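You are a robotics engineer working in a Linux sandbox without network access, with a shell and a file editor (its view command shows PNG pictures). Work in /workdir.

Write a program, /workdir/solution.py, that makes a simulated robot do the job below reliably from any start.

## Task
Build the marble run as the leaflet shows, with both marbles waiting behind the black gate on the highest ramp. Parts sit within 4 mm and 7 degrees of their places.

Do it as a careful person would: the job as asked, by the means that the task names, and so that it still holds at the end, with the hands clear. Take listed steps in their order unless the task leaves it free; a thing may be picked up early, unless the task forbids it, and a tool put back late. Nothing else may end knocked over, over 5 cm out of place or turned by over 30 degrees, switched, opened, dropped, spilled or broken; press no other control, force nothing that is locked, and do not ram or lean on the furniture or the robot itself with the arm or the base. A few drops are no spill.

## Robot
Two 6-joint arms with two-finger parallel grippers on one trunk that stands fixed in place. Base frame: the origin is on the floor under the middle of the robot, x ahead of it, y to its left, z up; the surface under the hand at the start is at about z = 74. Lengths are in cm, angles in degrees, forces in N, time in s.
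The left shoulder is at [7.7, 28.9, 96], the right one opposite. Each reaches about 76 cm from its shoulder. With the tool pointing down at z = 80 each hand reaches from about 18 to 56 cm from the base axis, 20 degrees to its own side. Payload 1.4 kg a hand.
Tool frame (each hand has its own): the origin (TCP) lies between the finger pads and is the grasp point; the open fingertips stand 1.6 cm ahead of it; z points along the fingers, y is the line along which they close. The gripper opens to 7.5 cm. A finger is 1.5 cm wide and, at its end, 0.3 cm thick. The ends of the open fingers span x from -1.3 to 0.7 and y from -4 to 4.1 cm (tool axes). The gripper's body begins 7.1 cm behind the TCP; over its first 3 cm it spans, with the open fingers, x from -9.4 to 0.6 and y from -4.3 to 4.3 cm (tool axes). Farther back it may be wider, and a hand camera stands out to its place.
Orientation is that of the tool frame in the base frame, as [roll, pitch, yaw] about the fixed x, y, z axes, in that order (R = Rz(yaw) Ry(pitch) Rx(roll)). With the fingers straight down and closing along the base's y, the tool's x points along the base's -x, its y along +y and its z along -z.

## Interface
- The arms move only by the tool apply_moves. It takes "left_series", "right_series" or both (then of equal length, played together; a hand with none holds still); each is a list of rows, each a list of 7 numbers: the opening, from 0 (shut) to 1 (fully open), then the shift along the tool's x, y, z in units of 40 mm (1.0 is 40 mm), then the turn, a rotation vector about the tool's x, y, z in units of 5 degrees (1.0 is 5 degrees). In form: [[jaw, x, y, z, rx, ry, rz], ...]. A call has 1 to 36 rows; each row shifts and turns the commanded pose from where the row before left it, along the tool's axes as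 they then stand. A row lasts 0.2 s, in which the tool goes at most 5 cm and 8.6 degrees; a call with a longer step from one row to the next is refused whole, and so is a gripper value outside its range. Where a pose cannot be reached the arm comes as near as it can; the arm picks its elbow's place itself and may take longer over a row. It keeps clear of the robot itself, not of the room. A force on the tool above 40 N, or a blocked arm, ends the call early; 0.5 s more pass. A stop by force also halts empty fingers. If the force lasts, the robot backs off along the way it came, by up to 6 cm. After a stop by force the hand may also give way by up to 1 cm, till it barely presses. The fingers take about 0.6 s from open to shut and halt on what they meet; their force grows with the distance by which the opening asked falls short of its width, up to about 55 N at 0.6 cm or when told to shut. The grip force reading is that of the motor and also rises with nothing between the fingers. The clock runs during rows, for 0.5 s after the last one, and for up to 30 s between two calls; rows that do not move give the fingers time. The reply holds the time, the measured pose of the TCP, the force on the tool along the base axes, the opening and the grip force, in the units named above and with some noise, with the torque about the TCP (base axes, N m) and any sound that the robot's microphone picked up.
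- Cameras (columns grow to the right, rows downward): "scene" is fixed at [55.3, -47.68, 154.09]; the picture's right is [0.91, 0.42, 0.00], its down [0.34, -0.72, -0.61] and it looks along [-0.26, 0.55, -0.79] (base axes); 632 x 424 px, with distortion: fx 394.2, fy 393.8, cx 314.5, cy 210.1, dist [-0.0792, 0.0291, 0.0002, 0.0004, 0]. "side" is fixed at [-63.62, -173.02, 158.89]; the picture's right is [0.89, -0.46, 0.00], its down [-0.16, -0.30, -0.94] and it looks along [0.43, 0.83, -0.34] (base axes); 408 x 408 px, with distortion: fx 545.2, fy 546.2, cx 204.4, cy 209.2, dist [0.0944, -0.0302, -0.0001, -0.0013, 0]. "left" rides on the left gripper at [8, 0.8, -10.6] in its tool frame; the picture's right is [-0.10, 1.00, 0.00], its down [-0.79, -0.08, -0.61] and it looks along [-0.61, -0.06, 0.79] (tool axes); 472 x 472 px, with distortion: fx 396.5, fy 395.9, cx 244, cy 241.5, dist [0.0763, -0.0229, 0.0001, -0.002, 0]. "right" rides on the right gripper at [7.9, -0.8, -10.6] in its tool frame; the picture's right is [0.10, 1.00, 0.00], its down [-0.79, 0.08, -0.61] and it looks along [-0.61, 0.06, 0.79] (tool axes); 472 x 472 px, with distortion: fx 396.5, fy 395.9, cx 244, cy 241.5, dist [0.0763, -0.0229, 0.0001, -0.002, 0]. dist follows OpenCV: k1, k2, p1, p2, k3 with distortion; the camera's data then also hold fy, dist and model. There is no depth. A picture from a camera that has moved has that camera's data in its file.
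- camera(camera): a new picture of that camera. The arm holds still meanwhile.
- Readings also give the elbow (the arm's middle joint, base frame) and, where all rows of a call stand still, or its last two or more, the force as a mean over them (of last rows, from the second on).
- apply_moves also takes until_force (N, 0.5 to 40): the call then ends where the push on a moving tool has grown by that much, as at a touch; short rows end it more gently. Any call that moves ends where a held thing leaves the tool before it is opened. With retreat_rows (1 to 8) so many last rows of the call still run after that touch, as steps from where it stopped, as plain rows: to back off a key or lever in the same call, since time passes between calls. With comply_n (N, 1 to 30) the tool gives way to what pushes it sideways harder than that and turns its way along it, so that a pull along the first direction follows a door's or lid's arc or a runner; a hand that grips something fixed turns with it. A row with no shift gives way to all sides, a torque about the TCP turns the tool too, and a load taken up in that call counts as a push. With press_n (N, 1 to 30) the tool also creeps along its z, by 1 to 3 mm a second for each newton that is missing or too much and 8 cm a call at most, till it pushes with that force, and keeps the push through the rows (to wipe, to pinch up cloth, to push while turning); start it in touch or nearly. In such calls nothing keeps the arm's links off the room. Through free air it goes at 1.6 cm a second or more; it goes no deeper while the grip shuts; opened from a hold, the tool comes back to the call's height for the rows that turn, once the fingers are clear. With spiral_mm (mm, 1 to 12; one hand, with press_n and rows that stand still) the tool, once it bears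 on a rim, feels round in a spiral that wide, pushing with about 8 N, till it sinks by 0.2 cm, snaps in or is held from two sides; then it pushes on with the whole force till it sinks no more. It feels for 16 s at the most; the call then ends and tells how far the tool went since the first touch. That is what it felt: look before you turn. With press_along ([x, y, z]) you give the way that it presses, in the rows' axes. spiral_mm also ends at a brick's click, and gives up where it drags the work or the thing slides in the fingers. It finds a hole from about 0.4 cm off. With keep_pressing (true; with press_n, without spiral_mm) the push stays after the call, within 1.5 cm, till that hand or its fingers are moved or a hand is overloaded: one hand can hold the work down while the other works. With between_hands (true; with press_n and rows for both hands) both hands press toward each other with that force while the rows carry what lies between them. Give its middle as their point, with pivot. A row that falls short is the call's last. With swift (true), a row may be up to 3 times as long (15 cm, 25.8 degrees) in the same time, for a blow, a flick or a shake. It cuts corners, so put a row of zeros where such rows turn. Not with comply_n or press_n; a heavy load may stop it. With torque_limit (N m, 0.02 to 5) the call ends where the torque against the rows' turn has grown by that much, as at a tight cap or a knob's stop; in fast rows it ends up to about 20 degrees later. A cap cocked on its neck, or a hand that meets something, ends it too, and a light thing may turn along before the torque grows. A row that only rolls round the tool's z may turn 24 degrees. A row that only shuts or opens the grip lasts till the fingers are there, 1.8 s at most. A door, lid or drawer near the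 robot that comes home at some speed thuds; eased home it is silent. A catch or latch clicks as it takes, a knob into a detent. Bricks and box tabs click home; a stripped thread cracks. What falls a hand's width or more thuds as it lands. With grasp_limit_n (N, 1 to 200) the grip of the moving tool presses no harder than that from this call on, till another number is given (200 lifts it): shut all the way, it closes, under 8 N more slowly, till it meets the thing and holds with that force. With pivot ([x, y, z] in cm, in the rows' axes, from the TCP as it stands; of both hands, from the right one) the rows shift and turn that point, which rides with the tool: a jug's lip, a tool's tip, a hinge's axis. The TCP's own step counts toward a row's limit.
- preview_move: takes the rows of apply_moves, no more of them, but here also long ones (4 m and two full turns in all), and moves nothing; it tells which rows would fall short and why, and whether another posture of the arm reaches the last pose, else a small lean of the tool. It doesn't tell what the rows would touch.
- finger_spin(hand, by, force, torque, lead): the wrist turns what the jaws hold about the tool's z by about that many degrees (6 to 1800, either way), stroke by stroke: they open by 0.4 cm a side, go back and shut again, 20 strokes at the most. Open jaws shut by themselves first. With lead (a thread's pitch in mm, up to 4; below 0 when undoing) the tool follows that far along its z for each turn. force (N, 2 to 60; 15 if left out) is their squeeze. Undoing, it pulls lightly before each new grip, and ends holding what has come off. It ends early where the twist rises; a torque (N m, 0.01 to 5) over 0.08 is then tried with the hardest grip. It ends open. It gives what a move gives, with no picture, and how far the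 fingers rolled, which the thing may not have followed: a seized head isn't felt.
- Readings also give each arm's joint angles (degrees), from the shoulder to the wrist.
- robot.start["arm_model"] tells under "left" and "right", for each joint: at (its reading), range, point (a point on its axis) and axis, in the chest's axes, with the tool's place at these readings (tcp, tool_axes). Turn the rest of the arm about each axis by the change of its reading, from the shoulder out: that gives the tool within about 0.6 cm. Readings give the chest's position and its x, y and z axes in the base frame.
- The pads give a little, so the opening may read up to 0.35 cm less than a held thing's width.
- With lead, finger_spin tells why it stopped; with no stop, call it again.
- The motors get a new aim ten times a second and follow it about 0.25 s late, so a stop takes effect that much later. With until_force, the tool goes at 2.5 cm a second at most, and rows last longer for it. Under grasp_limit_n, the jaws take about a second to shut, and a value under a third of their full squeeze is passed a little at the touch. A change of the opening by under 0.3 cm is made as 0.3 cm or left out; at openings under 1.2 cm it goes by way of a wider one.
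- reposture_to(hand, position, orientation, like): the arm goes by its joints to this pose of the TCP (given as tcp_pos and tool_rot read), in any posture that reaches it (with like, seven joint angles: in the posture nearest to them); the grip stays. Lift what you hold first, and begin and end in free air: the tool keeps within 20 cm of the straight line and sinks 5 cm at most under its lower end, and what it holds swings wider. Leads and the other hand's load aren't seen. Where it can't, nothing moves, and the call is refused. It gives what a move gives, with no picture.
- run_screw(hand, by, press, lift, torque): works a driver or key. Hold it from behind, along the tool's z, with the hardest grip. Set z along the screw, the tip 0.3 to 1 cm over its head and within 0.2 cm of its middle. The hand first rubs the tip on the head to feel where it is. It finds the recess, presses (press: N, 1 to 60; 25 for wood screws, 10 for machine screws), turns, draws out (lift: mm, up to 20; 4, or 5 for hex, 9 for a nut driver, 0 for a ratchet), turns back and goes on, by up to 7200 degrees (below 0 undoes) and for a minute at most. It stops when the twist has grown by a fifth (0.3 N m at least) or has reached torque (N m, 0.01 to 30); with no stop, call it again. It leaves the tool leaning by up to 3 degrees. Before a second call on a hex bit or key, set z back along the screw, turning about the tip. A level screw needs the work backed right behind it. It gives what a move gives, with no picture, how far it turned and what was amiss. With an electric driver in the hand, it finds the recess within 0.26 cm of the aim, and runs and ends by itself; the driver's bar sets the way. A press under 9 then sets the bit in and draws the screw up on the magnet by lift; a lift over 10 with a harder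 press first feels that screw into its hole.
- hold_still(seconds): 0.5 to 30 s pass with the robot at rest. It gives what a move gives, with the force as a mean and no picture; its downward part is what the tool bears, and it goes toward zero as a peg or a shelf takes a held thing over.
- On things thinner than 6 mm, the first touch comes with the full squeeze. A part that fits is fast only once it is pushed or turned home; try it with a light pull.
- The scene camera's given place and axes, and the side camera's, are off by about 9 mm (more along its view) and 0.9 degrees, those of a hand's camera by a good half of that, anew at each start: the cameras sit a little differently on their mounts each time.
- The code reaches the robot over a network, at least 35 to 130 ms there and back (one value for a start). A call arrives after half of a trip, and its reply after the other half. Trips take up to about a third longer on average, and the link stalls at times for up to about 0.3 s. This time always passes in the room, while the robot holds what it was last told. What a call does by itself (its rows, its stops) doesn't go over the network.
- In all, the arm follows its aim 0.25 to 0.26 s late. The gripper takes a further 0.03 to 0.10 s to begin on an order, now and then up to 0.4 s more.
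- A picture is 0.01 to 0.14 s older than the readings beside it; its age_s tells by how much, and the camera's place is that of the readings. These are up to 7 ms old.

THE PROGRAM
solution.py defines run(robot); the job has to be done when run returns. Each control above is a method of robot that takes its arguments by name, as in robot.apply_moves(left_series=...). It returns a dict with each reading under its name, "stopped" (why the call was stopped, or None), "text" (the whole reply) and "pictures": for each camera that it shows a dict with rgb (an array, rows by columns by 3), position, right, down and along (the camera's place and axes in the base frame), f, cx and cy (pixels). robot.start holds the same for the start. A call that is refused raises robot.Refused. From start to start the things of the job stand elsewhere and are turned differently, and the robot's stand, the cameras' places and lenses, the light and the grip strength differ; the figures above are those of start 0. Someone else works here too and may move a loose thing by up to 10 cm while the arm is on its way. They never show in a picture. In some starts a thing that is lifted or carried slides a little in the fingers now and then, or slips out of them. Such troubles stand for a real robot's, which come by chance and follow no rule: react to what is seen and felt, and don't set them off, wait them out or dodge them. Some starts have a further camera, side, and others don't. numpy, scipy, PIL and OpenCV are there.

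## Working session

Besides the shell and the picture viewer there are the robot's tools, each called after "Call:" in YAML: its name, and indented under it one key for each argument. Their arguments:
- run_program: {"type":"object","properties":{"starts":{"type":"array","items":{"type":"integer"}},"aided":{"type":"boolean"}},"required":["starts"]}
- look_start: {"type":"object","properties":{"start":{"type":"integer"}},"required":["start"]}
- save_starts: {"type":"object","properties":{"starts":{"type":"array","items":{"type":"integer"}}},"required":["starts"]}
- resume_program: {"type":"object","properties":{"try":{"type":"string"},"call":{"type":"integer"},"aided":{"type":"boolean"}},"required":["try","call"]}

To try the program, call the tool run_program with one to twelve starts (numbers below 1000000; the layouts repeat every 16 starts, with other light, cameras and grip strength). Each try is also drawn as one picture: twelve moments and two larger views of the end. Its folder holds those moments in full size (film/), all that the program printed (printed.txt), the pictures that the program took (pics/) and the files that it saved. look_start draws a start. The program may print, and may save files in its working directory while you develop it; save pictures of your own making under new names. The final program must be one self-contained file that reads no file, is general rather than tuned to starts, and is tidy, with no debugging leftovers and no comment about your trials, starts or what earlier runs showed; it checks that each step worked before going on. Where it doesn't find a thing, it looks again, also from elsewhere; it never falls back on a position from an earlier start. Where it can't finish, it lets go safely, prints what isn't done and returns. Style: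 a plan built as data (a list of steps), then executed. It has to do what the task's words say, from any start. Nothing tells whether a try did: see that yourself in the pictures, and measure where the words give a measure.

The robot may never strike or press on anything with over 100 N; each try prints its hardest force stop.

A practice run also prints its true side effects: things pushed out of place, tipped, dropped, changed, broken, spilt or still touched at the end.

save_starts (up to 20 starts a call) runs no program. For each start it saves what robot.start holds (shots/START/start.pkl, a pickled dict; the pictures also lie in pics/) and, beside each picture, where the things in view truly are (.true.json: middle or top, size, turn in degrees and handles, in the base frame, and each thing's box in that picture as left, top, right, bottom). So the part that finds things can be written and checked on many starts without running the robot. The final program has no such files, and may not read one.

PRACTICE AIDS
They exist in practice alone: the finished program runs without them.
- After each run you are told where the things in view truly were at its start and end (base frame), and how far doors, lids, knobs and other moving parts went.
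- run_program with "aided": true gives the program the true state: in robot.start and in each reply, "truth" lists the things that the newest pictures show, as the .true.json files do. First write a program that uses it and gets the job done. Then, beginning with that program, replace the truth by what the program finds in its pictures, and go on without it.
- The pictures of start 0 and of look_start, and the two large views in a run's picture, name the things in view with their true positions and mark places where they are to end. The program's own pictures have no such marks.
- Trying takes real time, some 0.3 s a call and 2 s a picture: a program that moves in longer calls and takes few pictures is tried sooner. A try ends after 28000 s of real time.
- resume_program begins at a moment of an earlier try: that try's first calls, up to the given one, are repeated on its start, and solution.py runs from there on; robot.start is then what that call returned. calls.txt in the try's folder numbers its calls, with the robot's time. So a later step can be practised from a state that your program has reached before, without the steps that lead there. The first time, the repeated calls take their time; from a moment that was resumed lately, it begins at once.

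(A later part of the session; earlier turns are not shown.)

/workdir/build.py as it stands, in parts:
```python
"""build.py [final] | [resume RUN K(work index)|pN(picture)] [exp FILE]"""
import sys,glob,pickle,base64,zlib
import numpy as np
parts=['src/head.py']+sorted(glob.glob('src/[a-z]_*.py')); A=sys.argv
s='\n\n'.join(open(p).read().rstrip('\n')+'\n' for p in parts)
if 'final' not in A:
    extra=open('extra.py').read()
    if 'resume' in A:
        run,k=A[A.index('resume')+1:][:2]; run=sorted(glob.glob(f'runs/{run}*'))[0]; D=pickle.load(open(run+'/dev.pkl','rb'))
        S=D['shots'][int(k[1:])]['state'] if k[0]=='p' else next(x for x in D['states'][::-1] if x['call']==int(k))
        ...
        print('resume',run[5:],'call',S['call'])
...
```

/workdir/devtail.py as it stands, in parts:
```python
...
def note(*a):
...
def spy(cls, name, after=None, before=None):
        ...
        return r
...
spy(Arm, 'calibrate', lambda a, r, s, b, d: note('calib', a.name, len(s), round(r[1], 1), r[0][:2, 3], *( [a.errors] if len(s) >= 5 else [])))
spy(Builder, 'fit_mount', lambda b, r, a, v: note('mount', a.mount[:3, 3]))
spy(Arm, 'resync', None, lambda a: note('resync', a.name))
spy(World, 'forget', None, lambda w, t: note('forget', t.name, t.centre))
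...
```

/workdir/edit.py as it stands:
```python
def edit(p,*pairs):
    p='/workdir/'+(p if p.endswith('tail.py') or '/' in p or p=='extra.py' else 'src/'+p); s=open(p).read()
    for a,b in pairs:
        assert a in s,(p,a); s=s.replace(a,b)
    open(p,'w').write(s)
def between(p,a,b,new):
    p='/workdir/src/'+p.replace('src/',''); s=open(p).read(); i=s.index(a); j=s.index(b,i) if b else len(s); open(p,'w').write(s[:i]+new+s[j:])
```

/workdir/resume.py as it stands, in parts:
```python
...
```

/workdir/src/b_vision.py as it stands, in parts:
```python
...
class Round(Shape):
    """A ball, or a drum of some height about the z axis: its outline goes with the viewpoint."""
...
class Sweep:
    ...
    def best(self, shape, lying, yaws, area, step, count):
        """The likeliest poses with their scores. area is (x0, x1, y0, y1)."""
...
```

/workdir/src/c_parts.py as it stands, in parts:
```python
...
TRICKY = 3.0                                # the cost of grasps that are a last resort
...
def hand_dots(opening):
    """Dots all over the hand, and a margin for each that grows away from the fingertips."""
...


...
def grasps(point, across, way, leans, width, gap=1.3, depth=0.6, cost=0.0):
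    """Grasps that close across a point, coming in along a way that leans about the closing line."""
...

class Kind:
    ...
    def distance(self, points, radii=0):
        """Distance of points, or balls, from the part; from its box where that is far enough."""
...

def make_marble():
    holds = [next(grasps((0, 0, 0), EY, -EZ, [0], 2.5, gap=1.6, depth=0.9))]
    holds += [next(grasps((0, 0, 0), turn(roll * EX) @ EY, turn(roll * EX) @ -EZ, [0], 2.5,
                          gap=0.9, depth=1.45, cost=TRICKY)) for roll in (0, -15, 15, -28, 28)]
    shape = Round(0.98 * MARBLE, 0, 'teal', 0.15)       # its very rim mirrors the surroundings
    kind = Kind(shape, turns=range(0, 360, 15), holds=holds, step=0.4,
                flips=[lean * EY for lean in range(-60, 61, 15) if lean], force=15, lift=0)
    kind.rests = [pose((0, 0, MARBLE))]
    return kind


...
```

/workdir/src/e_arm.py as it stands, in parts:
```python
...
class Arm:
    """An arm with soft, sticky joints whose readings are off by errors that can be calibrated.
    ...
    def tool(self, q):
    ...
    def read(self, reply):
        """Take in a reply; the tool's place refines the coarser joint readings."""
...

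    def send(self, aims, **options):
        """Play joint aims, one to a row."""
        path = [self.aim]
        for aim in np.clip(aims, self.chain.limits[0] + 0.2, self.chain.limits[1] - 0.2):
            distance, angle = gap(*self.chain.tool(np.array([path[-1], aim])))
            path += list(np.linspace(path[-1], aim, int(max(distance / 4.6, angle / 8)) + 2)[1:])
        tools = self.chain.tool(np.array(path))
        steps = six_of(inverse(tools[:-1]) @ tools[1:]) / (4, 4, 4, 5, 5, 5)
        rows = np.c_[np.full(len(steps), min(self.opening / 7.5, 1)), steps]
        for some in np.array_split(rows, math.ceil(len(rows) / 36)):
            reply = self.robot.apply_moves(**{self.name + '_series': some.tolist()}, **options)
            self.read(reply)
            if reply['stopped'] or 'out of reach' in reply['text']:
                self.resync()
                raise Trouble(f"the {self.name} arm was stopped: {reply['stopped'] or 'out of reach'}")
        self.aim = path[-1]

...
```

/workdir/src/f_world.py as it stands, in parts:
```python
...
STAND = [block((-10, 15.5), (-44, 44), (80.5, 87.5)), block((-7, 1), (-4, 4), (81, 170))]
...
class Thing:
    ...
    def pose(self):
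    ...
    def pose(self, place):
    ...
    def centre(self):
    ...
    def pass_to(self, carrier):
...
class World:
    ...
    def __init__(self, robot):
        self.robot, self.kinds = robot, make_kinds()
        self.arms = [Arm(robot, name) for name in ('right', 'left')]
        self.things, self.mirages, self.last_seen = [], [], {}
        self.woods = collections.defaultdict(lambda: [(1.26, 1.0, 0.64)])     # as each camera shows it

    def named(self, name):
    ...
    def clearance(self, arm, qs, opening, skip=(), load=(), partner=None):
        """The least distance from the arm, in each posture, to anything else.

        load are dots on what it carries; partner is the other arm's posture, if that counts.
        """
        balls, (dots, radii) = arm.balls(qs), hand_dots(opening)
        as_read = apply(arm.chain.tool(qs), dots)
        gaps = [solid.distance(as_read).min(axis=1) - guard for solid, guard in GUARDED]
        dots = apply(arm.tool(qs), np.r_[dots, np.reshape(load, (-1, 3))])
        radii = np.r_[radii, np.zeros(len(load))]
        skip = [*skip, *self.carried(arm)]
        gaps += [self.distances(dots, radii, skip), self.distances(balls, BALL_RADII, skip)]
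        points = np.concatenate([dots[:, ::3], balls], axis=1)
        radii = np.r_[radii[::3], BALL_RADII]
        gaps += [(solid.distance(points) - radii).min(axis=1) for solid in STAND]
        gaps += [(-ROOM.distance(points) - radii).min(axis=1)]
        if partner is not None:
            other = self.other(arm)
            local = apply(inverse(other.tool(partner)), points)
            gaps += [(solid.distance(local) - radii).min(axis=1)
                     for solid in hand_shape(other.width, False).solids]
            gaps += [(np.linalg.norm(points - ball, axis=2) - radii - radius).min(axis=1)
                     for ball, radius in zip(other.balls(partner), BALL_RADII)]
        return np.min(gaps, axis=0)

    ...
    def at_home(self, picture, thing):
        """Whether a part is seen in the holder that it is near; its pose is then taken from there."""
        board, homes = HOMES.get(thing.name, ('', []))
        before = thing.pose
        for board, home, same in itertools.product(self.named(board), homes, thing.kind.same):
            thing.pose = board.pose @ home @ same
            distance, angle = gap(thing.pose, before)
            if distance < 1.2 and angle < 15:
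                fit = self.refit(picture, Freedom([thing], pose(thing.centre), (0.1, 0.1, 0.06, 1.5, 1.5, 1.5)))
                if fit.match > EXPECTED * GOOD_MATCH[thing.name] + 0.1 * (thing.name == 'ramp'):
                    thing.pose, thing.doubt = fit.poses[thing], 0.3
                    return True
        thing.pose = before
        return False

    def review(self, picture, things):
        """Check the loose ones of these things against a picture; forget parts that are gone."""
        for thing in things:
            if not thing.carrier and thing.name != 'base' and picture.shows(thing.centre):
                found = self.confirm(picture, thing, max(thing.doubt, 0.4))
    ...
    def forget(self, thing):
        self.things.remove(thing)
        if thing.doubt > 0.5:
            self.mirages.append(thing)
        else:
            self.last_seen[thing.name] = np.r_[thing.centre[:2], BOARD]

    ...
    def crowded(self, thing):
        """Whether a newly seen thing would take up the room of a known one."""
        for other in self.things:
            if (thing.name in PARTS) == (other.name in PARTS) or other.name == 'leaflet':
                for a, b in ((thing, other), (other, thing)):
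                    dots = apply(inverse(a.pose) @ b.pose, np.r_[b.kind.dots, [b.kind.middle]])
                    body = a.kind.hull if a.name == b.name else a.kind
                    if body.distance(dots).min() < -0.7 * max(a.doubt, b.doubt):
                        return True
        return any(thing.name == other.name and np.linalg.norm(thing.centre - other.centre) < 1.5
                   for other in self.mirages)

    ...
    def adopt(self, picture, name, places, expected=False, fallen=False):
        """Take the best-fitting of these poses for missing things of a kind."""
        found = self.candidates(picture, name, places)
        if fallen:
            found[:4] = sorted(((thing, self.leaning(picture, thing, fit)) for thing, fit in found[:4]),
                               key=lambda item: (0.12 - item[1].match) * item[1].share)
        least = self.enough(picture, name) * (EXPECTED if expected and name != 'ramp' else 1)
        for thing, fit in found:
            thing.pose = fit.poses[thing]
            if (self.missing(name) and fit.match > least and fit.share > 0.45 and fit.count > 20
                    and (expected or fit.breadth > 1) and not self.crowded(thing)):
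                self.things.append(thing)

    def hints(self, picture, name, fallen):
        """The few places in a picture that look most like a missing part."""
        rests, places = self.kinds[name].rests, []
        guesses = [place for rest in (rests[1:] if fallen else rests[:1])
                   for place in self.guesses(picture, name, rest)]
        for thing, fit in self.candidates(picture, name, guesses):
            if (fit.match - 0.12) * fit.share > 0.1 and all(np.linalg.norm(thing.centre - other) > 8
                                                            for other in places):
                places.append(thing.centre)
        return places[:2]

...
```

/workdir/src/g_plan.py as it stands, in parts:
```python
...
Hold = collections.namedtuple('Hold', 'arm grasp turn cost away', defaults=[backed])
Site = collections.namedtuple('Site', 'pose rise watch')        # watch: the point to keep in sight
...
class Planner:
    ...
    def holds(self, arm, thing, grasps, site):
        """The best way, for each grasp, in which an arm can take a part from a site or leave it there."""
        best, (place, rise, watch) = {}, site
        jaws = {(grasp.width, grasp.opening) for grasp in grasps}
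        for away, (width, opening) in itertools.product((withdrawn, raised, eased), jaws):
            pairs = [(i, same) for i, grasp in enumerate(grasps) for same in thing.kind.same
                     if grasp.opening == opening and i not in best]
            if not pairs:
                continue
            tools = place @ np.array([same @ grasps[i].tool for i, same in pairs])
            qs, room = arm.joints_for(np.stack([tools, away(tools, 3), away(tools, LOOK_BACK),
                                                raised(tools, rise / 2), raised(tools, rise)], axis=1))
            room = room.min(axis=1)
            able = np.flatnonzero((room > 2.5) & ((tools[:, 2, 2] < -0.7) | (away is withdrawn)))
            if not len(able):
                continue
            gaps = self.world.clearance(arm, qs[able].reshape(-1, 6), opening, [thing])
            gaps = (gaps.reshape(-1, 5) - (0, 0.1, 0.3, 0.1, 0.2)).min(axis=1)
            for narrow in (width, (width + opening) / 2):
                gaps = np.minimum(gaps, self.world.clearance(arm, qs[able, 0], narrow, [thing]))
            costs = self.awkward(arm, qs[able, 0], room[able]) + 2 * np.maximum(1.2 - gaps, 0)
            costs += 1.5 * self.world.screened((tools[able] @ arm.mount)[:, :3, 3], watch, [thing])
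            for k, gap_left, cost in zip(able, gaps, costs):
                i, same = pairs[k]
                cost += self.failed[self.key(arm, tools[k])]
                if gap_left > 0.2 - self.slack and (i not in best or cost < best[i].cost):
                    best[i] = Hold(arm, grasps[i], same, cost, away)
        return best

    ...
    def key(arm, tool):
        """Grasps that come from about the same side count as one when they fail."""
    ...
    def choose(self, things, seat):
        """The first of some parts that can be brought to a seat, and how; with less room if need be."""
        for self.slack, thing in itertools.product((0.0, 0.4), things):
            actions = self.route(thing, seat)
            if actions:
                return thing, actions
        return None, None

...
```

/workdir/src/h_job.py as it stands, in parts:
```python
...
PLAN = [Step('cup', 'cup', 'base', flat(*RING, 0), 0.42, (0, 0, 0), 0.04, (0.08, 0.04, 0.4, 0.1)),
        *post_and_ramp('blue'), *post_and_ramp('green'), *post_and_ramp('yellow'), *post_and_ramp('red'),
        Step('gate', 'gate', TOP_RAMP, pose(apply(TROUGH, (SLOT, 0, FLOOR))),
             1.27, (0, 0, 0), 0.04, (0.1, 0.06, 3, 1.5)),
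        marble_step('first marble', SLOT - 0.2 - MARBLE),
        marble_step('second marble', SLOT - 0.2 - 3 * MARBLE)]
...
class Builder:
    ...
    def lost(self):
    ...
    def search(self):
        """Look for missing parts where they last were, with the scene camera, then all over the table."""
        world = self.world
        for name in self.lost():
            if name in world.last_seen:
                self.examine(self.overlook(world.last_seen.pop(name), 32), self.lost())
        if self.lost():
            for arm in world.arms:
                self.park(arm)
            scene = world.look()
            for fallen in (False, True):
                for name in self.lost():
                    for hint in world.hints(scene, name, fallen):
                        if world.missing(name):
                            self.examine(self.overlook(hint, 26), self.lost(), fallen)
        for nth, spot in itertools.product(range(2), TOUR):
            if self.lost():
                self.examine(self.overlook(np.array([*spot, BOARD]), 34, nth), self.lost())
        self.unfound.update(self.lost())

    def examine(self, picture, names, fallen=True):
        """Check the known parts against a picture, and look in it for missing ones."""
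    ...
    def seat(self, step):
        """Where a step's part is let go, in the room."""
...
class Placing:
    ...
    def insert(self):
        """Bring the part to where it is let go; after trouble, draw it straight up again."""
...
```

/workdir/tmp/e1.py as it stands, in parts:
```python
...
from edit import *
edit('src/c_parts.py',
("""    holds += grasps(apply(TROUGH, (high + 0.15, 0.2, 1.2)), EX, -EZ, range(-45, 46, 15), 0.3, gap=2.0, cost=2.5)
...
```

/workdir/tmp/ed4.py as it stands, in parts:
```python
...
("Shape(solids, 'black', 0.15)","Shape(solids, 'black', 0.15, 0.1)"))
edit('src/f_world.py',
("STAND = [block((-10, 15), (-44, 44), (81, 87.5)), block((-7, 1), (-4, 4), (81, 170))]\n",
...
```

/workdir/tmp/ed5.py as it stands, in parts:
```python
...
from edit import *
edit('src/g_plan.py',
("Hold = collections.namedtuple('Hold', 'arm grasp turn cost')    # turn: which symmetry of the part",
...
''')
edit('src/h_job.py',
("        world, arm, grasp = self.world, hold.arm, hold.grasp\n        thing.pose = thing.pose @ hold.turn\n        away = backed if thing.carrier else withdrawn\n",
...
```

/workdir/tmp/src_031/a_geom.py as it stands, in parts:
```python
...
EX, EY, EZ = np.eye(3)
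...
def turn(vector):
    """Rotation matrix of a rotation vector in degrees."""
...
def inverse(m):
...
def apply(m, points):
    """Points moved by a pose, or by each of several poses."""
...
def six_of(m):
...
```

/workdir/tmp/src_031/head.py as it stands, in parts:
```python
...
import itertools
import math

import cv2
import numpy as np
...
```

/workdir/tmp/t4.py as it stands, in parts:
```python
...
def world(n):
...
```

```bash
cd /workdir && python3 - <<'E'
from edit import *
edit('f_world.py',
("""        if thing.doubt > 0.5:
            self.mirages.append(thing)
        else:
            self.last_seen""","""        if thing.doubt > 0.4:
            self.mirages.append(thing)
        if thing.doubt < 0.6:
            self.last_seen"""),
("""        return any(thing.name == other.name and np.linalg.norm(thing.centre - other.centre) < 1.5
                   for other in self.mirages)""","""        return False

    def mirage(self, thing):
        \"\"\"Whether such a thing seemed to be there before, and a closer look did not bear it out.\"\"\"
        return any(thing.name == other.name and np.linalg.norm(thing.centre - other.centre) < 1.5
                   for other in self.mirages)"""),
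("and (expected or fit.breadth > 1) and not self.crowded(thing)):","and (expected or fit.breadth > 1 and not self.mirage(thing)) and not self.crowded(thing)):"),
("""            if (fit.match - 0.12) * fit.share > 0.1 and all(np.linalg.norm(thing.centre - other) > 8
                                                            for other in places):""",
"""            new = not self.mirage(thing) and all(np.linalg.norm(thing.centre - other) > 8 for other in places)
            if new and (fit.match - 0.12) * fit.share > 0.1:"""),
("        self.things, self.mirages, self.last_seen = [], [], {}\n","        self.things, self.mirages, self.last_seen = [], [], {}\n        self.daring = 0.0           # how far the hands may plan into what the robot guards\n"),
("solid.distance(as_read).min(axis=1) - guard for","solid.distance(as_read).min(axis=1) - guard + self.daring for"))
edit('h_job.py',("        self.unfound.update(self.lost())\n","        self.unfound.update(self.lost())\n        world.mirages = [thing for thing in world.mirages if thing.name not in self.unfound]\n"))
edit('e_arm.py',
('''    def send(self, aims, **options):''','''    def rows(self, path, opening):
        """The robot's rows for a path of joint aims."""
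        tools = self.chain.tool(np.array(path))
        steps = six_of(inverse(tools[:-1]) @ tools[1:]) / (4, 4, 4, 5, 5, 5)
        return np.c_[np.full(len(steps), min(opening / 7.5, 1)), steps]

    def allowed(self, qs, opening):
        """Whether the robot, which keeps its hands off itself, would let this one come by way of qs."""
        rows = self.rows([*np.linspace(self.aim, qs[0], 5), *qs[1:]], opening)
        text = self.robot.preview_move(**{self.name + '_series': rows.tolist()})['text']
        return not re.search(rf'\\b{len(rows)} \\(', text.partition('fall short')[2])

    def send(self, aims, **options):'''),
("""        tools = self.chain.tool(np.array(path))
        steps = six_of(inverse(tools[:-1]) @ tools[1:]) / (4, 4, 4, 5, 5, 5)
        rows = np.c_[np.full(len(steps), min(self.opening / 7.5, 1)), steps]
""","""        rows = self.rows(path, self.opening)
"""))
edit('head.py',("import math\n","import math\nimport re\n"))
edit('g_plan.py',
("""            for k, gap_left, cost in zip(able, gaps, costs):
                i, same = pairs[k]
                cost += self.failed[self.key(arm, tools[k])]
                if gap_left > 0.2 - self.slack and (i not in best or cost < best[i].cost):
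                    best[i] = Hold(arm, grasps[i], same, cost, away)
""","""            costs += [self.failed[self.key(arm, tool)] for tool in tools[able]]
            for cost, gap_left, k in sorted(zip(costs, gaps, able)):
                i, same = pairs[k]
                if (gap_left > 0.2 - self.slack and i not in best
                        and (not self.world.daring or arm.allowed(qs[k, 2::-1], opening))):
                    best[i] = Hold(arm, grasps[i], same, cost, away)
"""),
("""        for self.slack, thing in itertools.product((0.0, 0.4), things):""",
 """        for (self.slack, self.world.daring), thing in itertools.product(((0, 0), (0.4, 0), (0.4, 1.3)), things):"""))
between('c_parts.py','def make_marble():',"    shape = Round(0.98",'''def make_marble():
    holds = [next(grasps((0, 0, 0), EY, -EZ, [0], 2.5, gap=1.6, depth=0.9))]
    for roll, lean in itertools.product(range(-28, 29, 7), (0, 7.5)):
        axes = turn(lean * EZ) @ turn(roll * EX)
        holds += [next(grasps((0, 0, 0), axes @ EY, axes @ -EZ, [lean], 2.5, gap=0.9, depth=1.35, cost=TRICKY))]
''')
E
cat src/head.py; cat > tmp/t7.py <<'E'
import sys; sys.path.insert(0,'/workdir'); sys.path.insert(0,'/workdir/tmp')
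exec(open('/workdir/tmp/t4.py').read().split("if __name__")[0])
b=world(12); w=b.world
m=min(w.named('marble'),key=lambda t:t.centre[0])
for step in PLAN[:-1]:
    things=[t for t in w.named(step.part) if t not in b.built.values() and t is not m]
    thing=things[0]; thing.pose=b.built[step.on].pose@step.seat; thing.pass_to(b.built['base']); b.built[step.label]=thing
cnt=[0]
def allowed(a,qs,o): cnt[0]+=1; return True
Arm.allowed=allowed
for b.planner.slack,w.daring in ((0.4,0),(0.4,1.3)):
  for arm in w.arms:
    t0=time.time(); H=b.planner.holds(arm,m,m.kind.grasps,Site(m.pose,0,m.centre)); print(arm.name,w.daring,len(H),'%.0fs'%(time.time()-t0),cnt)
    for i,h in H.items():
        T=m.pose@h.turn@h.grasp.tool; P=apply(T,hand_dots(3.4)[0]); print('  ',i,'%.1f'%h.cost,h.away.__name__,'guard %.2f table %.2f'%(STAND[0].distance(P).min(),P[:,2].min()-74),T[:3,2].round(2),T[:3,1].round(2))
step=PLAN[-1]; seat=b.seat(step); t0=time.time()
print(b.planner.choose([m],Site(seat, step.depth + 3, apply(seat, step.foot) + (step.depth + 0.3) * EZ))[1] is not None,time.time()-t0,cnt)
E
python3 tmp/t7.py
```

```text
import collections
import functools
import heapq
import itertools
import math
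import re

import cv2
import numpy as np
from scipy import ndimage
from scipy.spatial import ConvexHull
from scipy.spatial.transform import Rotation
right 0 0 28s [0]
left 0 0 18s [0]
right 1.3 3 31s [3]
   2 3.1 withdrawn guard 1.01 table 0.22 [-0.49  0.32 -0.81] [ 0.82  0.47 -0.31]
   13 3.2 withdrawn guard 1.09 table 0.72 [-0.44  0.41 -0.8 ] [ 0.72  0.69 -0.04]
   10 3.4 withdrawn guard 0.95 table 0.04 [-0.5   0.26 -0.83] [ 0.86  0.29 -0.42]
left 1.3 0 20s [3]
True 131.08733463287354 [44]
```

```bash
cd /workdir && python3 - <<'E'
from edit import *
edit('g_plan.py',
("""            if not len(able):
                continue
            gaps = self.world.clearance(arm, qs[able].reshape(-1, 6), opening, [thing])""",
"""            if len(able):
                able = able[self.world.clearance(arm, qs[able, 0], opening, [thing]) > 0.2 - self.slack]
            if not len(able):
                continue
            gaps = self.world.clearance(arm, qs[able].reshape(-1, 6), opening, [thing])"""))
E
python3 tmp/t7.py | tail -3; timeout 500 python3 tmp/t4.py 4 15 13 6 9; python3 build.py
```

```text
   10 3.4 withdrawn guard 0.95 table 0.04 [-0.5   0.26 -0.83] [ 0.86  0.29 -0.42]
left 1.3 0 2s [3]
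True 34.9993782043457 [44]

start 4 []: cup R1.4>R1.4g0.1w5.9 2s | blu R1.6>R0.8g0.2w2.0 2s | ram L1.1>R3.5>R0.4g1.3w3.8 5s | gre R1.5>R0.8g0.2w2.0 1s | ram L0.4>L0.2g1.3w3.8 1s | yel R0.1>R0.6g0.1w2.0 1s | ram L1.0>L1.5g0.1w3.8 1s | red R0.3>R0.4g0.1w2.0 1s | ram L0.2>R3.9>L3.8>L2.1g0.3w3.8 5s | gat R1.4>R1.5g2.2w0.4 1s | mar R1.4>R1.9g0.0w2.5 1s | mar R1.4>R2.5g0.0w2.5 1s | 
start 15 []: cup R1.3>R1.8g0.1w5.9 1s | blu R1.5>R0.8g0.2w2.0 1s | ram L0.6>L1.4g1.3w3.8 1s | gre R1.5>R0.9g0.2w2.0 1s | ram L1.2>L1.1g0.1w3.8 1s | yel R0.8>R1.8g0.2w2.0 1s | ram L1.0>R3.5>R2.0g0.8w3.8 3s | red R0.8>R0.9g0.2w2.0 0s | ram L0.7>R4.0>L4.0>L3.3g0.3w3.8 5s | gat R1.8>R1.7g2.3w0.4 1s | mar R1.4>R2.4g0.0w2.5 1s | mar R1.7>R3.3g0.0w2.5 0s | 
start 13 []: cup R1.0>R1.0g0.0w5.9 2s | blu R1.6>R0.9g0.2w2.0 1s | ram L0.6>L1.2g0.1w3.8 1s | gre R1.5>R1.0g0.2w2.0 1s | ram L0.7>L1.1g0.0w3.8 1s | yel R0.4>R0.5g0.1w2.0 1s | ram L1.0>L0.9g0.1w3.8 1s | red R0.3>R0.5g0.1w2.0 1s | ram L0.4>R3.6>R1.4g1.7w3.8 2s | gat R1.1>R2.2g0.2w2.4 1s | mar R1.4>R2.1g0.0w2.5 0s | mar R1.7>R2.4g0.0w2.5 0s | 
start 6 []: cup R1.5>R0.9g0.0w5.9 1s | blu R1.6>R0.8g0.2w2.0 1s | ram L0.9>L1.6g0.1w3.8 1s | gre R1.5>R1.1g0.2w2.0 1s | ram L0.7>L0.8g0.0w3.8 1s | yel R0.4>R0.3g0.1w2.0 0s | ram L2.6>L1.4g0.2w3.8 1s | red R0.7>R0.8g0.1w2.0 1s | ram L1.3>R5.0>R2.2g1.6w3.8 2s | gat R0.6>R0.7g0.1w2.4 1s | mar R1.7>R2.8g0.0w2.5 1s | mar R1.7>R2.8g0.0w2.5 1s | 
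start 9 []: cup R1.3>R1.7g0.1w5.9 2s | blu R2.5>R0.8g0.2w2.0 1s | ram L0.8>L0.8g0.0w3.8 1s | gre R1.7>R0.8g0.2w2.0 1s | ram L0.8>L0.6g0.0w3.8 1s | yel R0.0>R0.7g0.0w2.0 1s | ram L0.8>L0.8g0.0w3.8 1s | red R0.9>R0.8g0.2w2.0 1s | ram L1.1>L0.9g0.1w3.8 1s | gat L2.1>L1.7g0.3w2.4 1s | mar R1.5>R2.3g0.0w2.5 1s | mar R1.6>R2.9g0.0w2.5 1s | 2696 lines
```

Call:
run_program:
  starts: [15,12,14,1]
  aided: true

```text
start 15: the program ran to its end; ended at 53 s after 17 calls; force stops 0; side effects: none; picture: runs/032_start15/film.png
truly, at the start (base frame, cm): marble run base middle [46.5, -4.5, 75.5], turned -81.0 degrees; catch cup middle [42.0, -28.5, 76.3], turned 104.0 degrees; red post middle [56.3, -27.6, 83.2], turned -92.0 degrees; wooden ramp middle [33.8, 20.8, 78.4], turned -77.0 degrees; yellow post middle [56.1, -35.1, 81.4], turned -92.0 degrees; wooden ramp middle [40.1, 22.2, 78.4], turned -77.0 degrees; green post middle [50.3, -27.4, 79.6], turned -92.0 degrees; wooden ramp middle [46.3, 23.6, 78.4], turned -77.0 degrees; blue post middle [50.1, -34.9, 77.8], turned -92.0 degrees; wooden ramp middle [52.6, 25.0, 78.4], turned -77.0 degrees; start gate middle [42.5, -35.6, 76.7], turned -92.0 degrees; glass marble middle [45.6, -20.1, 75.2], turned 151.0 degrees; glass marble middle [35.3, -33.4, 76.3], turned -92.0 degrees; ramp board middle [42.4, 22.7, 75.6], turned -77.0 degrees; post board middle [45.2, -31.2, 75.1], turned -92.0 degrees; marble run leaflet middle [72.1, 2.1, 87.3], turned -88.0 degrees
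truly, at the end (base frame, cm): marble run base middle [46.5, -4.5, 75.5], turned -81.0 degrees; catch cup middle [42.0, -28.5, 76.3], turned 104.0 degrees; red post middle [56.3, -27.6, 83.2], turned -92.0 degrees; wooden ramp middle [33.8, 20.8, 78.4], turned -77.0 degrees; yellow post middle [56.1, -35.1, 81.4], turned -92.0 degrees; wooden ramp middle [40.1, 22.2, 78.4], turned -77.0 degrees; green post middle [50.3, -27.4, 79.6], turned -92.0 degrees; wooden ramp middle [46.3, 23.6, 78.4], turned -77.0 degrees; blue post middle [50.1, -34.9, 77.8], turned -92.0 degrees; wooden ramp middle [52.6, 25.0, 78.4], turned -77.0 degrees; start gate middle [42.5, -35.6, 76.7], turned -92.0 degrees; glass marble middle [45.6, -20.1, 75.2], turned 151.0 degrees; glass marble middle [35.3, -33.4, 76.3], turned -92.0 degrees; post board middle [45.2, -31.2, 75.1], turned -92.0 degrees; ramp board middle [42.4, 22.7, 75.6], turned -77.0 degrees; marble run leaflet middle [72.1, 2.1, 87.3], turned -88.0 degrees
Traceback (most recent call last):
  File "solution.py", line 2689, in run
    _run(Spy(robot))
    ~~~~^^^^^^^^^^^^
  File "solution.py", line 2581, in run
    builder.survey()
    ~~~~~~~~~~~~~~^^
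  File "solution.py", line 2612, in g
    r = f(self, *a, **k)
  File "solution.py", line 2147, in survey
    chore(item)
    ~~~~~^^^^^^
  File "solution.py", line 2062, in calibrate
    self.fit_mount(arm, views)
    ~~~~~~~~~~~~~~^^^^^^^^^^^^
  File "solution.py", line 2612, in g
    r = f(self, *a, **k)
TypeError: Builder.fit_mount() takes 2 positional arguments but 3 were given

[17c 6p 13s] end, robot time 53.2

start 12: the program ran to its end; ended at 51 s after 17 calls; force stops 0; side effects: none; picture: runs/032_start12/film.png
truly, at the start (base frame, cm): marble run base middle [36.3, -6.2, 75.5], turned -168.0 degrees; catch cup middle [32.6, -25.5, 76.3], turned -96.0 degrees; red post middle [46.1, -26.4, 83.2], turned -96.0 degrees; wooden ramp middle [24.5, 16.9, 78.4], turned -68.0 degrees; yellow post middle [45.3, -33.8, 81.4], turned -96.0 degrees; wooden ramp middle [30.5, 19.3, 78.4], turned -68.0 degrees; green post middle [40.1, -25.8, 79.6], turned -96.0 degrees; wooden ramp middle [36.4, 21.7, 78.4], turned -68.0 degrees; blue post middle [39.4, -33.2, 77.8], turned -96.0 degrees; wooden ramp middle [41.0, 25.2, 78.1], turned 111.0 degrees; start gate middle [31.8, -33.5, 76.7], turned -96.0 degrees; glass marble middle [17.2, -13.4, 75.2], turned -176.0 degrees; glass marble middle [24.7, -30.7, 76.3], turned -96.0 degrees; ramp board middle [32.7, 20.2, 75.6], turned -68.0 degrees; post board middle [34.7, -29.2, 75.1], turned -96.0 degrees; marble run leaflet middle [68.0, -6.0, 87.3], turned -73.0 degrees
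truly, at the end (base frame, cm): marble run base middle [36.3, -6.2, 75.5], turned -168.0 degrees; catch cup middle [32.6, -25.5, 76.3], turned -96.0 degrees; red post middle [46.1, -26.4, 83.2], turned -96.0 degrees; wooden ramp middle [24.5, 16.9, 78.4], turned -68.0 degrees; yellow post middle [45.3, -33.8, 81.4], turned -96.0 degrees; wooden ramp middle [30.5, 19.3, 78.4], turned -68.0 degrees; green post middle [40.1, -25.8, 79.6], turned -96.0 degrees; wooden ramp middle [36.4, 21.7, 78.4], turned -68.0 degrees; blue post middle [39.4, -33.2, 77.8], turned -96.0 degrees; wooden ramp middle [41.0, 25.2, 78.1], turned 111.0 degrees; start gate middle [31.8, -33.5, 76.7], turned -96.0 degrees; glass marble middle [17.2, -13.4, 75.2], turned -176.0 degrees; glass marble middle [24.7, -30.7, 76.3], turned -96.0 degrees; post board middle [34.7, -29.2, 75.1], turned -96.0 degrees; marble run leaflet middle [68.0, -6.0, 87.3], turned -73.0 degrees; ramp board middle [32.7, 20.2, 75.6], turned -68.0 degrees
Traceback (most recent call last):
  File "solution.py", line 2689, in run
    _run(Spy(robot))
    ~~~~^^^^^^^^^^^^
  File "solution.py", line 2581, in run
    builder.survey()
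    ~~~~~~~~~~~~~~^^
  File "solution.py", line 2612, in g
    r = f(self, *a, **k)
  File "solution.py", line 2147, in survey
    chore(item)
    ~~~~~^^^^^^
  File "solution.py", line 2062, in calibrate
    self.fit_mount(arm, views)
    ~~~~~~~~~~~~~~^^^^^^^^^^^^
  File "solution.py", line 2612, in g
    r = f(self, *a, **k)
TypeError: Builder.fit_mount() takes 2 positional arguments but 3 were given

[17c 6p 15s] end, robot time 50.7

start 14: the program ran to its end; ended at 56 s after 19 calls; force stops 0; side effects: none; picture: runs/032_start14/film.png
truly, at the start (base frame, cm): marble run base middle [47.4, 8.7, 75.5], turned -37.0 degrees; catch cup middle [41.8, -15.8, 76.3], turned -101.0 degrees; red post middle [55.1, -17.8, 83.2], turned -101.0 degrees; wooden ramp middle [35.9, 35.4, 78.4], turned -85.0 degrees; yellow post middle [53.7, -25.2, 81.4], turned -101.0 degrees; wooden ramp middle [42.3, 36.0, 78.4], turned -85.0 degrees; green post middle [49.3, -16.7, 79.6], turned -101.0 degrees; wooden ramp middle [48.6, 36.6, 78.4], turned -85.0 degrees; blue post middle [47.8, -24.0, 77.8], turned -101.0 degrees; wooden ramp middle [66.3, 40.2, 75.5], turned -87.0 degrees; start gate middle [40.3, -23.6, 76.7], turned -101.0 degrees; glass marble middle [36.7, -10.8, 76.1], turned -38.0 degrees; glass marble middle [34.6, -22.5, 76.1], turned 53.0 degrees; ramp board middle [44.6, 36.2, 75.6], turned -85.0 degrees; post board middle [43.6, -19.7, 75.1], turned -101.0 degrees
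truly, at the end (base frame, cm): marble run base middle [47.4, 8.7, 75.5], turned -37.0 degrees; catch cup middle [41.8, -15.8, 76.3], turned -101.0 degrees; red post middle [55.1, -17.8, 83.2], turned -101.0 degrees; wooden ramp middle [35.9, 35.4, 78.4], turned -85.0 degrees; yellow post middle [53.7, -25.2, 81.4], turned -101.0 degrees; wooden ramp middle [42.3, 36.0, 78.4], turned -85.0 degrees; green post middle [49.3, -16.7, 79.6], turned -101.0 degrees; wooden ramp middle [48.6, 36.6, 78.4], turned -85.0 degrees; blue post middle [47.8, -24.0, 77.8], turned -101.0 degrees; wooden ramp middle [66.3, 40.2, 75.5], turned -87.0 degrees; start gate middle [40.3, -23.6, 76.7], turned -101.0 degrees; glass marble middle [36.7, -10.8, 76.1], turned -38.0 degrees; glass marble middle [34.6, -22.5, 76.1], turned 53.0 degrees; post board middle [43.6, -19.7, 75.1], turned -101.0 degrees; ramp board middle [44.6, 36.2, 75.6], turned -85.0 degrees; marble run leaflet middle [79.6, 4.5, 87.3], turned -78.0 degrees
Traceback (most recent call last):
  File "solution.py", line 2689, in run
    _run(Spy(robot))
    ~~~~^^^^^^^^^^^^
  File "solution.py", line 2581, in run
    builder.survey()
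    ~~~~~~~~~~~~~~^^
  File "solution.py", line 2612, in g
    r = f(self, *a, **k)
  File "solution.py", line 2147, in survey
    chore(item)
    ~~~~~^^^^^^
  File "solution.py", line 2062, in calibrate
    self.fit_mount(arm, views)
    ~~~~~~~~~~~~~~^^^^^^^^^^^^
  File "solution.py", line 2612, in g
    r = f(self, *a, **k)
TypeError: Builder.fit_mount() takes 2 positional arguments but 3 were given

[19c 6p 15s] end, robot time 56.0

start 1: the program ran to its end; ended at 57 s after 19 calls; force stops 0; side effects: none; picture: runs/032_start1/film.png
truly, at the start (base frame, cm): marble run base middle [38.0, 2.0, 75.5], turned 46.0 degrees; catch cup middle [35.7, -20.8, 76.3], turned -91.0 degrees; red post middle [49.2, -20.6, 83.2], turned -91.0 degrees; wooden ramp middle [32.4, 27.8, 78.4], turned -90.0 degrees; yellow post middle [49.0, -28.1, 81.4], turned -91.0 degrees; wooden ramp middle [38.8, 27.8, 78.4], turned -90.0 degrees; green post middle [43.2, -20.5, 79.6], turned -91.0 degrees; wooden ramp middle [45.2, 27.8, 78.4], turned -90.0 degrees; blue post middle [43.0, -28.0, 77.8], turned -91.0 degrees; wooden ramp middle [51.6, 27.8, 78.4], turned -90.0 degrees; start gate middle [35.5, -28.8, 76.7], turned -91.0 degrees; glass marble middle [27.6, -16.6, 76.1], turned 42.0 degrees; glass marble middle [28.2, -26.7, 76.3], turned -91.0 degrees; ramp board middle [41.2, 27.8, 75.6], turned -90.0 degrees; post board middle [38.1, -24.4, 75.1], turned -91.0 degrees; marble run leaflet middle [72.4, 7.3, 87.3], turned -105.0 degrees
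truly, at the end (base frame, cm): marble run base middle [38.0, 2.0, 75.5], turned 46.0 degrees; catch cup middle [35.7, -20.8, 76.3], turned -91.0 degrees; red post middle [49.2, -20.6, 83.2], turned -91.0 degrees; wooden ramp middle [32.4, 27.8, 78.4], turned -90.0 degrees; yellow post middle [49.0, -28.1, 81.4], turned -91.0 degrees; wooden ramp middle [38.8, 27.8, 78.4], turned -90.0 degrees; green post middle [43.2, -20.5, 79.6], turned -91.0 degrees; wooden ramp middle [45.2, 27.8, 78.4], turned -90.0 degrees; blue post middle [43.0, -28.0, 77.8], turned -91.0 degrees; wooden ramp middle [51.6, 27.8, 78.4], turned -90.0 degrees; start gate middle [35.5, -28.8, 76.7], turned -91.0 degrees; glass marble middle [28.2, -26.7, 76.3], turned -91.0 degrees; post board middle [38.1, -24.4, 75.1], turned -91.0 degrees; marble run leaflet middle [72.4, 7.3, 87.3], turned -105.0 degrees; ramp board middle [41.2, 27.8, 75.6], turned -90.0 degrees
Traceback (most recent call last):
  File "solution.py", line 2689, in run
    _run(Spy(robot))
    ~~~~^^^^^^^^^^^^
  File "solution.py", line 2581, in run
    builder.survey()
    ~~~~~~~~~~~~~~^^
  File "solution.py", line 2612, in g
    r = f(self, *a, **k)
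  File "solution.py", line 2147, in survey
    chore(item)
    ~~~~~^^^^^^
  File "solution.py", line 2062, in calibrate
    self.fit_mount(arm, views)
    ~~~~~~~~~~~~~~^^^^^^^^^^^^
  File "solution.py", line 2612, in g
    r = f(self, *a, **k)
TypeError: Builder.fit_mount() takes 2 positional arguments but 3 were given

[19c 6p 14s] end, robot time 56.9
```

```bash
cd /workdir && python3 - <<'E'
from edit import *
edit('./devtail.py',("spy(Builder, 'fit_mount', lambda b, r, a, v: note('mount', a.mount[:3, 3]))\n",""))
E
python3 -m pyflakes --version 2>/dev/null; python3 build.py
```

```text
2695 lines
```

Call:
run_program:
  starts: [15]
  aided: true

```text
start 15: the program ran to its end; ended at 1914 s after 993 calls; force stops 0; side effects: none; picture: runs/033_start15/film.png
truly, at the start (base frame, cm): marble run base middle [46.5, -4.5, 75.5], turned -81.0 degrees; catch cup middle [42.0, -28.5, 76.3], turned 104.0 degrees; red post middle [56.3, -27.6, 83.2], turned -92.0 degrees; wooden ramp middle [33.8, 20.8, 78.4], turned -77.0 degrees; yellow post middle [56.1, -35.1, 81.4], turned -92.0 degrees; wooden ramp middle [40.1, 22.2, 78.4], turned -77.0 degrees; green post middle [50.3, -27.4, 79.6], turned -92.0 degrees; wooden ramp middle [46.3, 23.6, 78.4], turned -77.0 degrees; blue post middle [50.1, -34.9, 77.8], turned -92.0 degrees; wooden ramp middle [52.6, 25.0, 78.4], turned -77.0 degrees; start gate middle [42.5, -35.6, 76.7], turned -92.0 degrees; glass marble middle [45.6, -20.1, 75.2], turned 151.0 degrees; glass marble middle [35.3, -33.4, 76.3], turned -92.0 degrees; ramp board middle [42.4, 22.7, 75.6], turned -77.0 degrees; post board middle [45.2, -31.2, 75.1], turned -92.0 degrees; marble run leaflet middle [72.1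, 2.1, 87.3], turned -88.0 degrees
truly, at the end (base frame, cm): marble run base middle [46.6, -4.5, 75.5], turned -81.0 degrees; catch cup middle [54.1, -9.3, 78.0], turned 98.0 degrees; red post middle [52.7, -4.5, 82.9], turned -81.0 degrees; wooden ramp middle [52.8, -5.1, 92.4], turned 99.0 degrees; yellow post middle [46.6, 1.6, 81.1], turned 10.0 degrees; wooden ramp middle [47.2, 1.7, 88.8], turned -170.0 degrees; green post middle [40.5, -4.5, 79.3], turned -81.0 degrees; wooden ramp middle [40.4, -3.9, 85.2], turned -81.0 degrees; blue post middle [46.6, -10.6, 77.5], turned -81.0 degrees; wooden ramp middle [46.0, -10.7, 81.6], turned 9.0 degrees; start gate middle [52.3, -1.7, 93.4], turned -81.0 degrees; glass marble middle [53.0, -5.6, 93.3], turned -168.0 degrees; glass marble middle [52.6, -3.1, 93.0], turned 116.0 degrees
blue post: the way to the blue post is not as planned
gate: the gate does not go in
gate: the gate does not go in
gate: the gate does not go in
gate: the gate is not seen in the hand
gate: the gate is not seen in the hand
The marble run is built.
[993c 383p 287s] end, robot time 1914.1
```

```bash
cd /workdir; ./st 033; ./lg 033_start15 "WORK blue post" | head -9; ./lg 033_start15 "WORK gate" | grep -v "loose\|WORK" | cut -c1-175 | awk 'NR<=22 || /route|TROUBLE|grip|CHECK|held by|forget/' | head -80
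```

```text
033_start15 tries: green:2 r-yellow:7 red:2 gate:25 | troubles 6 stops 0 forget 1 [993c 383p 287s] end, robot time 1914.1
[66c 24p 35s] WORK blue post
[66c 24p 36s] route blue post [49.17 -34.47 78.37] ['take right 1.5 [-.2 . 2.2] [. . -1.]', 'put right .2 [-.2 . 2.2] [. . -1.]']
[69c 25p 37s] loose blue post [49.52 -35.18 77.01] .64/103 [.26 -.17 .05 .38 2.55 .19]
[69c 25p 37s] TROUBLE the way to the blue post is not as planned
[69c 25p 37s] WORK blue post
[69c 25p 38s] route blue post [49.53 -35.29 77.85] ['take right 1.1 [.5 . 2.] [-.6 . -.8]', 'put right 1.2 [.5 . 2.] [-.6 . -.8]']
[71c 26p 38s] loose blue post [50.03 -34.66 77.74] .59/102 [.06 -.19 .05 .72 -1.02 .08]
[73c 27p 38s] loose blue post [49.92 -34.76 77.83] .77/102 [.01 -.22 .05 -.32 -.95 -.47]
[77c 27p 38s] grip right 0 1.92
[528c 196p 141s] route gate [42.51 -35.6 76.91] ['take right 1.6 [. .5 3.4] [. -.6 -.8]', 'put right 1.6 [. .5 3.4] [. -.6 -.8]']
[538c 198p 142s] grip right 0 .31
[540c 199p 142s] held by right .53/58 [.03 -. .02 . -.26 .25]
[540c 199p 143s] route gate [42.27 -35.33 81.25] ['put right 1.5 [-. .4 3.4] [-. -.6 -.8]']
[555c 206p 146s] lined up h 2.21 [.01 . .73 -1.63 .19] bias [. . .] TRUE [-1.79 5.35 18.8] yaw 0 tilt 1 err [-.03 .77 .15]
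[559c 207p 146s] pressed to .27: h 1.85 F [-2.8 -2. -1.9] slid [.05 .21 -.06] TRUE [-1.92 5.77 18.1] yaw 0 tilt 2 err [.03 .4 .35]
[569c 212p 148s] lined up h 2.17 [.02 . .65 -.02 .55] bias [-.1 -.02 .] TRUE [-1.9 5.26 18.5] yaw -1 tilt 1 err [.05 .7 .35]
[573c 213p 149s] pressed to .27: h 1.88 F [-3.5 -1.7 -1.7] slid [. . -.] TRUE [-2.48 6.06 18.1] yaw 0 tilt 3 err [.1 .27 .44]
[579c 216p 150s] lined up h 2.15 [-.01 .01 .59 -.06 .22] bias [.1 .02 -.] TRUE [-1.87 5.46 18.5] yaw 0 tilt 1 err [.08 .6 .4]
[583c 217p 151s] pressed to .27: h 1.89 F [-4.4 -3.1 -2.3] slid [. . .] TRUE [-2.45 6.26 18.1] yaw 0 tilt 3 err [.17 .47 .47]
[597c 224p 154s] lined up h 2.09 [-. -. .22 .07 .08] bias [-.2 -.04 .] TRUE [-1.92 5.16 18.4] yaw 0 tilt 1 err [.13 .53 .45]
[601c 225p 154s] pressed to .27: h 1.90 F [-4.5 -3.8 -3.] slid [. . .] TRUE [-2.5 5.96 18.1] yaw 0 tilt 3 err [.23 .46 .49]
[607c 228p 155s] lined up h 2.20 [-.02 .03 .45 .2 .25] bias [.2 .04 -.] TRUE [-1.85 5.56 18.6] yaw 0 tilt 1 err [.1 .55 .33]
[611c 229p 156s] pressed to .27: h 2.10 F [-5.8 -5.3 -3.1] slid [-. -. .] TRUE [-2.5 6.57 18.5] yaw 0 tilt 3 err [.12 .54 .38]
[631c 239p 160s] lined up h 2.39 [.02 .01 .26 -.27 -.03] bias [. . -.] TRUE [-1.88 5.36 18.8] yaw 0 tilt 1 err [.13 .53 .34]
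[635c 240p 160s] pressed to .27: h 1.71 F [-4.6 -3.4 -2.] slid [. . .] TRUE [-2.45 6.26 18.1] yaw 0 tilt 3 err [.16 .54 .42]
[641c 243p 162s] lined up h 2.21 [-.04 -. -.21 -.3 .11] bias [-.29 -.06 .] TRUE [-1.82 5.15 18.5] yaw 0 tilt 1 err [.1 .47 .47]
[645c 244p 162s] pressed to .27: h 1.89 F [-6.6 -4.8 -3.8] slid [-. -. -.] TRUE [-2.43 5.75 18.2] yaw 0 tilt 3 err [.1 .53 .48]
[657c 250p 165s] lined up h 2.66 [. -.01 .2 -.53 -.23] bias [.29 .06 -.] TRUE [-1.94 5.67 19.1] yaw 0 tilt 1 err [.16 .55 .31]
[661c 251p 165s] pressed to .27: h 2.36 F [-6.5 -4.8 -3.7] slid [. -. .] TRUE [-2.31 6.54 18.8] yaw 0 tilt 3 err [.15 .58 .24]
[663c 252p 166s] TROUBLE the gate does not go in
[664c 252p 166s] resync right
[666c 252p 166s] grip right 0 .31
[666c 252p 166s] route gate [52.86 -1.09 98.58] ['put right 3.1 [-. 1. 3.] [. -.6 -.8]']
[796c 309p 193s] TROUBLE the gate does not go in
[798c 309p 193s] grip right 0 .31
[798c 309p 193s] route gate [53.03 -.84 97.8] ['put right 4.2 [-. .9 3.] [. -.6 -.8]']
[896c 350p 215s] TROUBLE the gate does not go in
[898c 350p 215s] grip right 0 .31
[898c 350p 220s] route gate [52.66 -.86 97.61] ['pass left 6.1 [1.2 . 1.] [-1. . -.]', 'pass right 5.8 [. .5 3.4] [. -.6 -.8]', 'put right 4.6 [. .5 3.4] [. -.6 -.8]']
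[900c 351p 220s] TROUBLE the gate is not seen in the hand
[901c 351p 220s] grip right 0 .31
[901c 351p 225s] route gate [23.96 2.79 101.13] ['pass left 6.1 [1.2 . 1.] [-1. . -.]', 'pass right 5.8 [. .5 3.4] [. -.6 -.8]', 'put right 4.6 [. .5 3.4] [. -.6 -.8]']
[903c 352p 225s] TROUBLE the gate is not seen in the hand
[904c 352p 225s] grip right 0 .31
[909c 352p 226s] grip right 4.2 4.21
[910c 352p 226s] forget gate [43.42 10.12 78.03]
[920c 356p 274s] route gate [42.47 9.98 75.85] ['take left 1.8 [. .6 3.3] [. -.8 -.6]', 'put left 2.4 [. .6 3.3] [. -.8 -.6]']
[926c 358p 274s] grip left 0 .31
[928c 359p 275s] held by left .74/57 [-.02 -. .07 -. .3 -.64]
[928c 359p 275s] route gate [42.42 10.02 80.42] ['put left 2.5 [-. .6 3.3] [. -.8 -.6]']
[940c 363p 276s] grip left 4.2 4.21
[942c 364p 277s] CHECK gate right .66/542/0.2 .81/85/0.6 .82/86/0.6 [-.03 -.03 .01 -.09 .71 -.34] TRUE [-1.89 5.97 16.8] yaw 0 tilt 0 err [.12 .13 -.2]
[942c 364p 277s] route marble [35.03 -33.17 76.11] ['take right 1.7 [-.2 . .9] [. . -1.]', 'put right 2.4 [-.2 . .9] [. . -1.]']
[950c 366p 278s] grip right 0 2.39
[952c 367p 278s] held by right .89/35 [.2 .01 -.4 -. -.11 -.01]
[952c 367p 278s] route marble [34.63 -32.95 80.38] ['put right 2.8 [-. -. .4] [-. -. -1.]']
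[964c 372p 280s] grip right 6.1 6.08
[966c 373p 280s] CHECK first marble right .54/348/0.1 .64/36/0.7 .64/36/0.7 [-.02 -.02 .08 . . -.] TRUE [-.44 6.15 16.4] yaw -163 tilt 136 err [.24 -.12 -.21]
[966c 373p 280s] route marble [45.19 -20.09 75.15] ['take right 1.9 [-.2 . .9] [. . -1.]', 'put right 3.2 [-.2 . .9] [. . -1.]']
[973c 375p 281s] grip right 0 2.39
[975c 376p 281s] held by right .92/34 [.03 . -.1 -. -.04 -.]
[975c 376p 281s] route marble [45.16 -19.95 79.42] ['put right 3.4 [-.2 -. .7] [. -. -1.]']
[985c 380p 283s] grip right 4.1 4.08
[987c 381p 283s] CHECK second marble right .60/403/0.1 .64/37/0.7 .65/37/0.7 [-.04 -.11 -.04 . . .] TRUE [2.09 6.15 16.7] yaw -87 tilt 82 err [.14 -.42 -.13]
[990c 382p 284s] CHECK cup right .53/1669/0.4 .48/84/0.5 .48/97/0.6 [-.06 -.08 -.02 .05 -.14 -.] TRUE [5.91 6.66 1.4] yaw 179 tilt 0 err [.09 -.06 -.]
[990c 382p 284s] CHECK ramp on the blue post right .55/1671/0.4 .67/461/0.9 .67/461/0.9 [.06 .03 -.07 .13 -.32 -.21] TRUE [6.03 -1.56 5.] yaw 90 tilt 0 err [-.03 -.04 -.05]
[990c 382p 285s] CHECK ramp on the green post right .55/1711/0.4 .65/250/0.5 .65/250/0.5 [-.06 .03 -.03 .21 -.05 .4] TRUE [-1.56 -6.03 8.6] yaw 0 tilt 0 err [-.03 .06 -.05]
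[990c 382p 285s] CHECK ramp on the yellow post right .55/1702/0.4 .62/138/0.3 .62/138/0.3 [-.03 -.07 -.01 -.27 .19 .72] TRUE [-6.03 1.56 12.2] yaw -89 tilt 0 err [.02 .07 -.05
[990c 382p 286s] CHECK ramp on the red post right .55/1697/0.4 .64/295/0.6 .65/294/0.6 [.05 -.1 -.08 .76 -.32 -.09] TRUE [1.56 6.03 15.8] yaw -180 tilt 0 err [-.01 -.03 -.05]
[990c 382p 286s] CHECK first marble hidden .62/1694/0.4 .00/0/0.0 .00/0/0.0 TRUE [-.44 6.15 16.4] yaw -163 tilt 136 err [-.03 -.01 -.16]
[990c 382p 286s] CHECK second marble right .62/1715/0.4 .55/29/0.6 .62/27/0.5 [-.01 -.05 .06 . -. -.] TRUE [2.09 6.15 16.7] yaw -87 tilt 82 err [-.06 -. -.11]
[992c 383p 287s] CHECK first marble right .60/1451/0.4 .41/30/0.6 .42/31/0.6 [.04 -.1 .02 -. . .] TRUE [-.44 6.15 16.4] yaw -163 tilt 136 err [.07 -.1 -.17]
```

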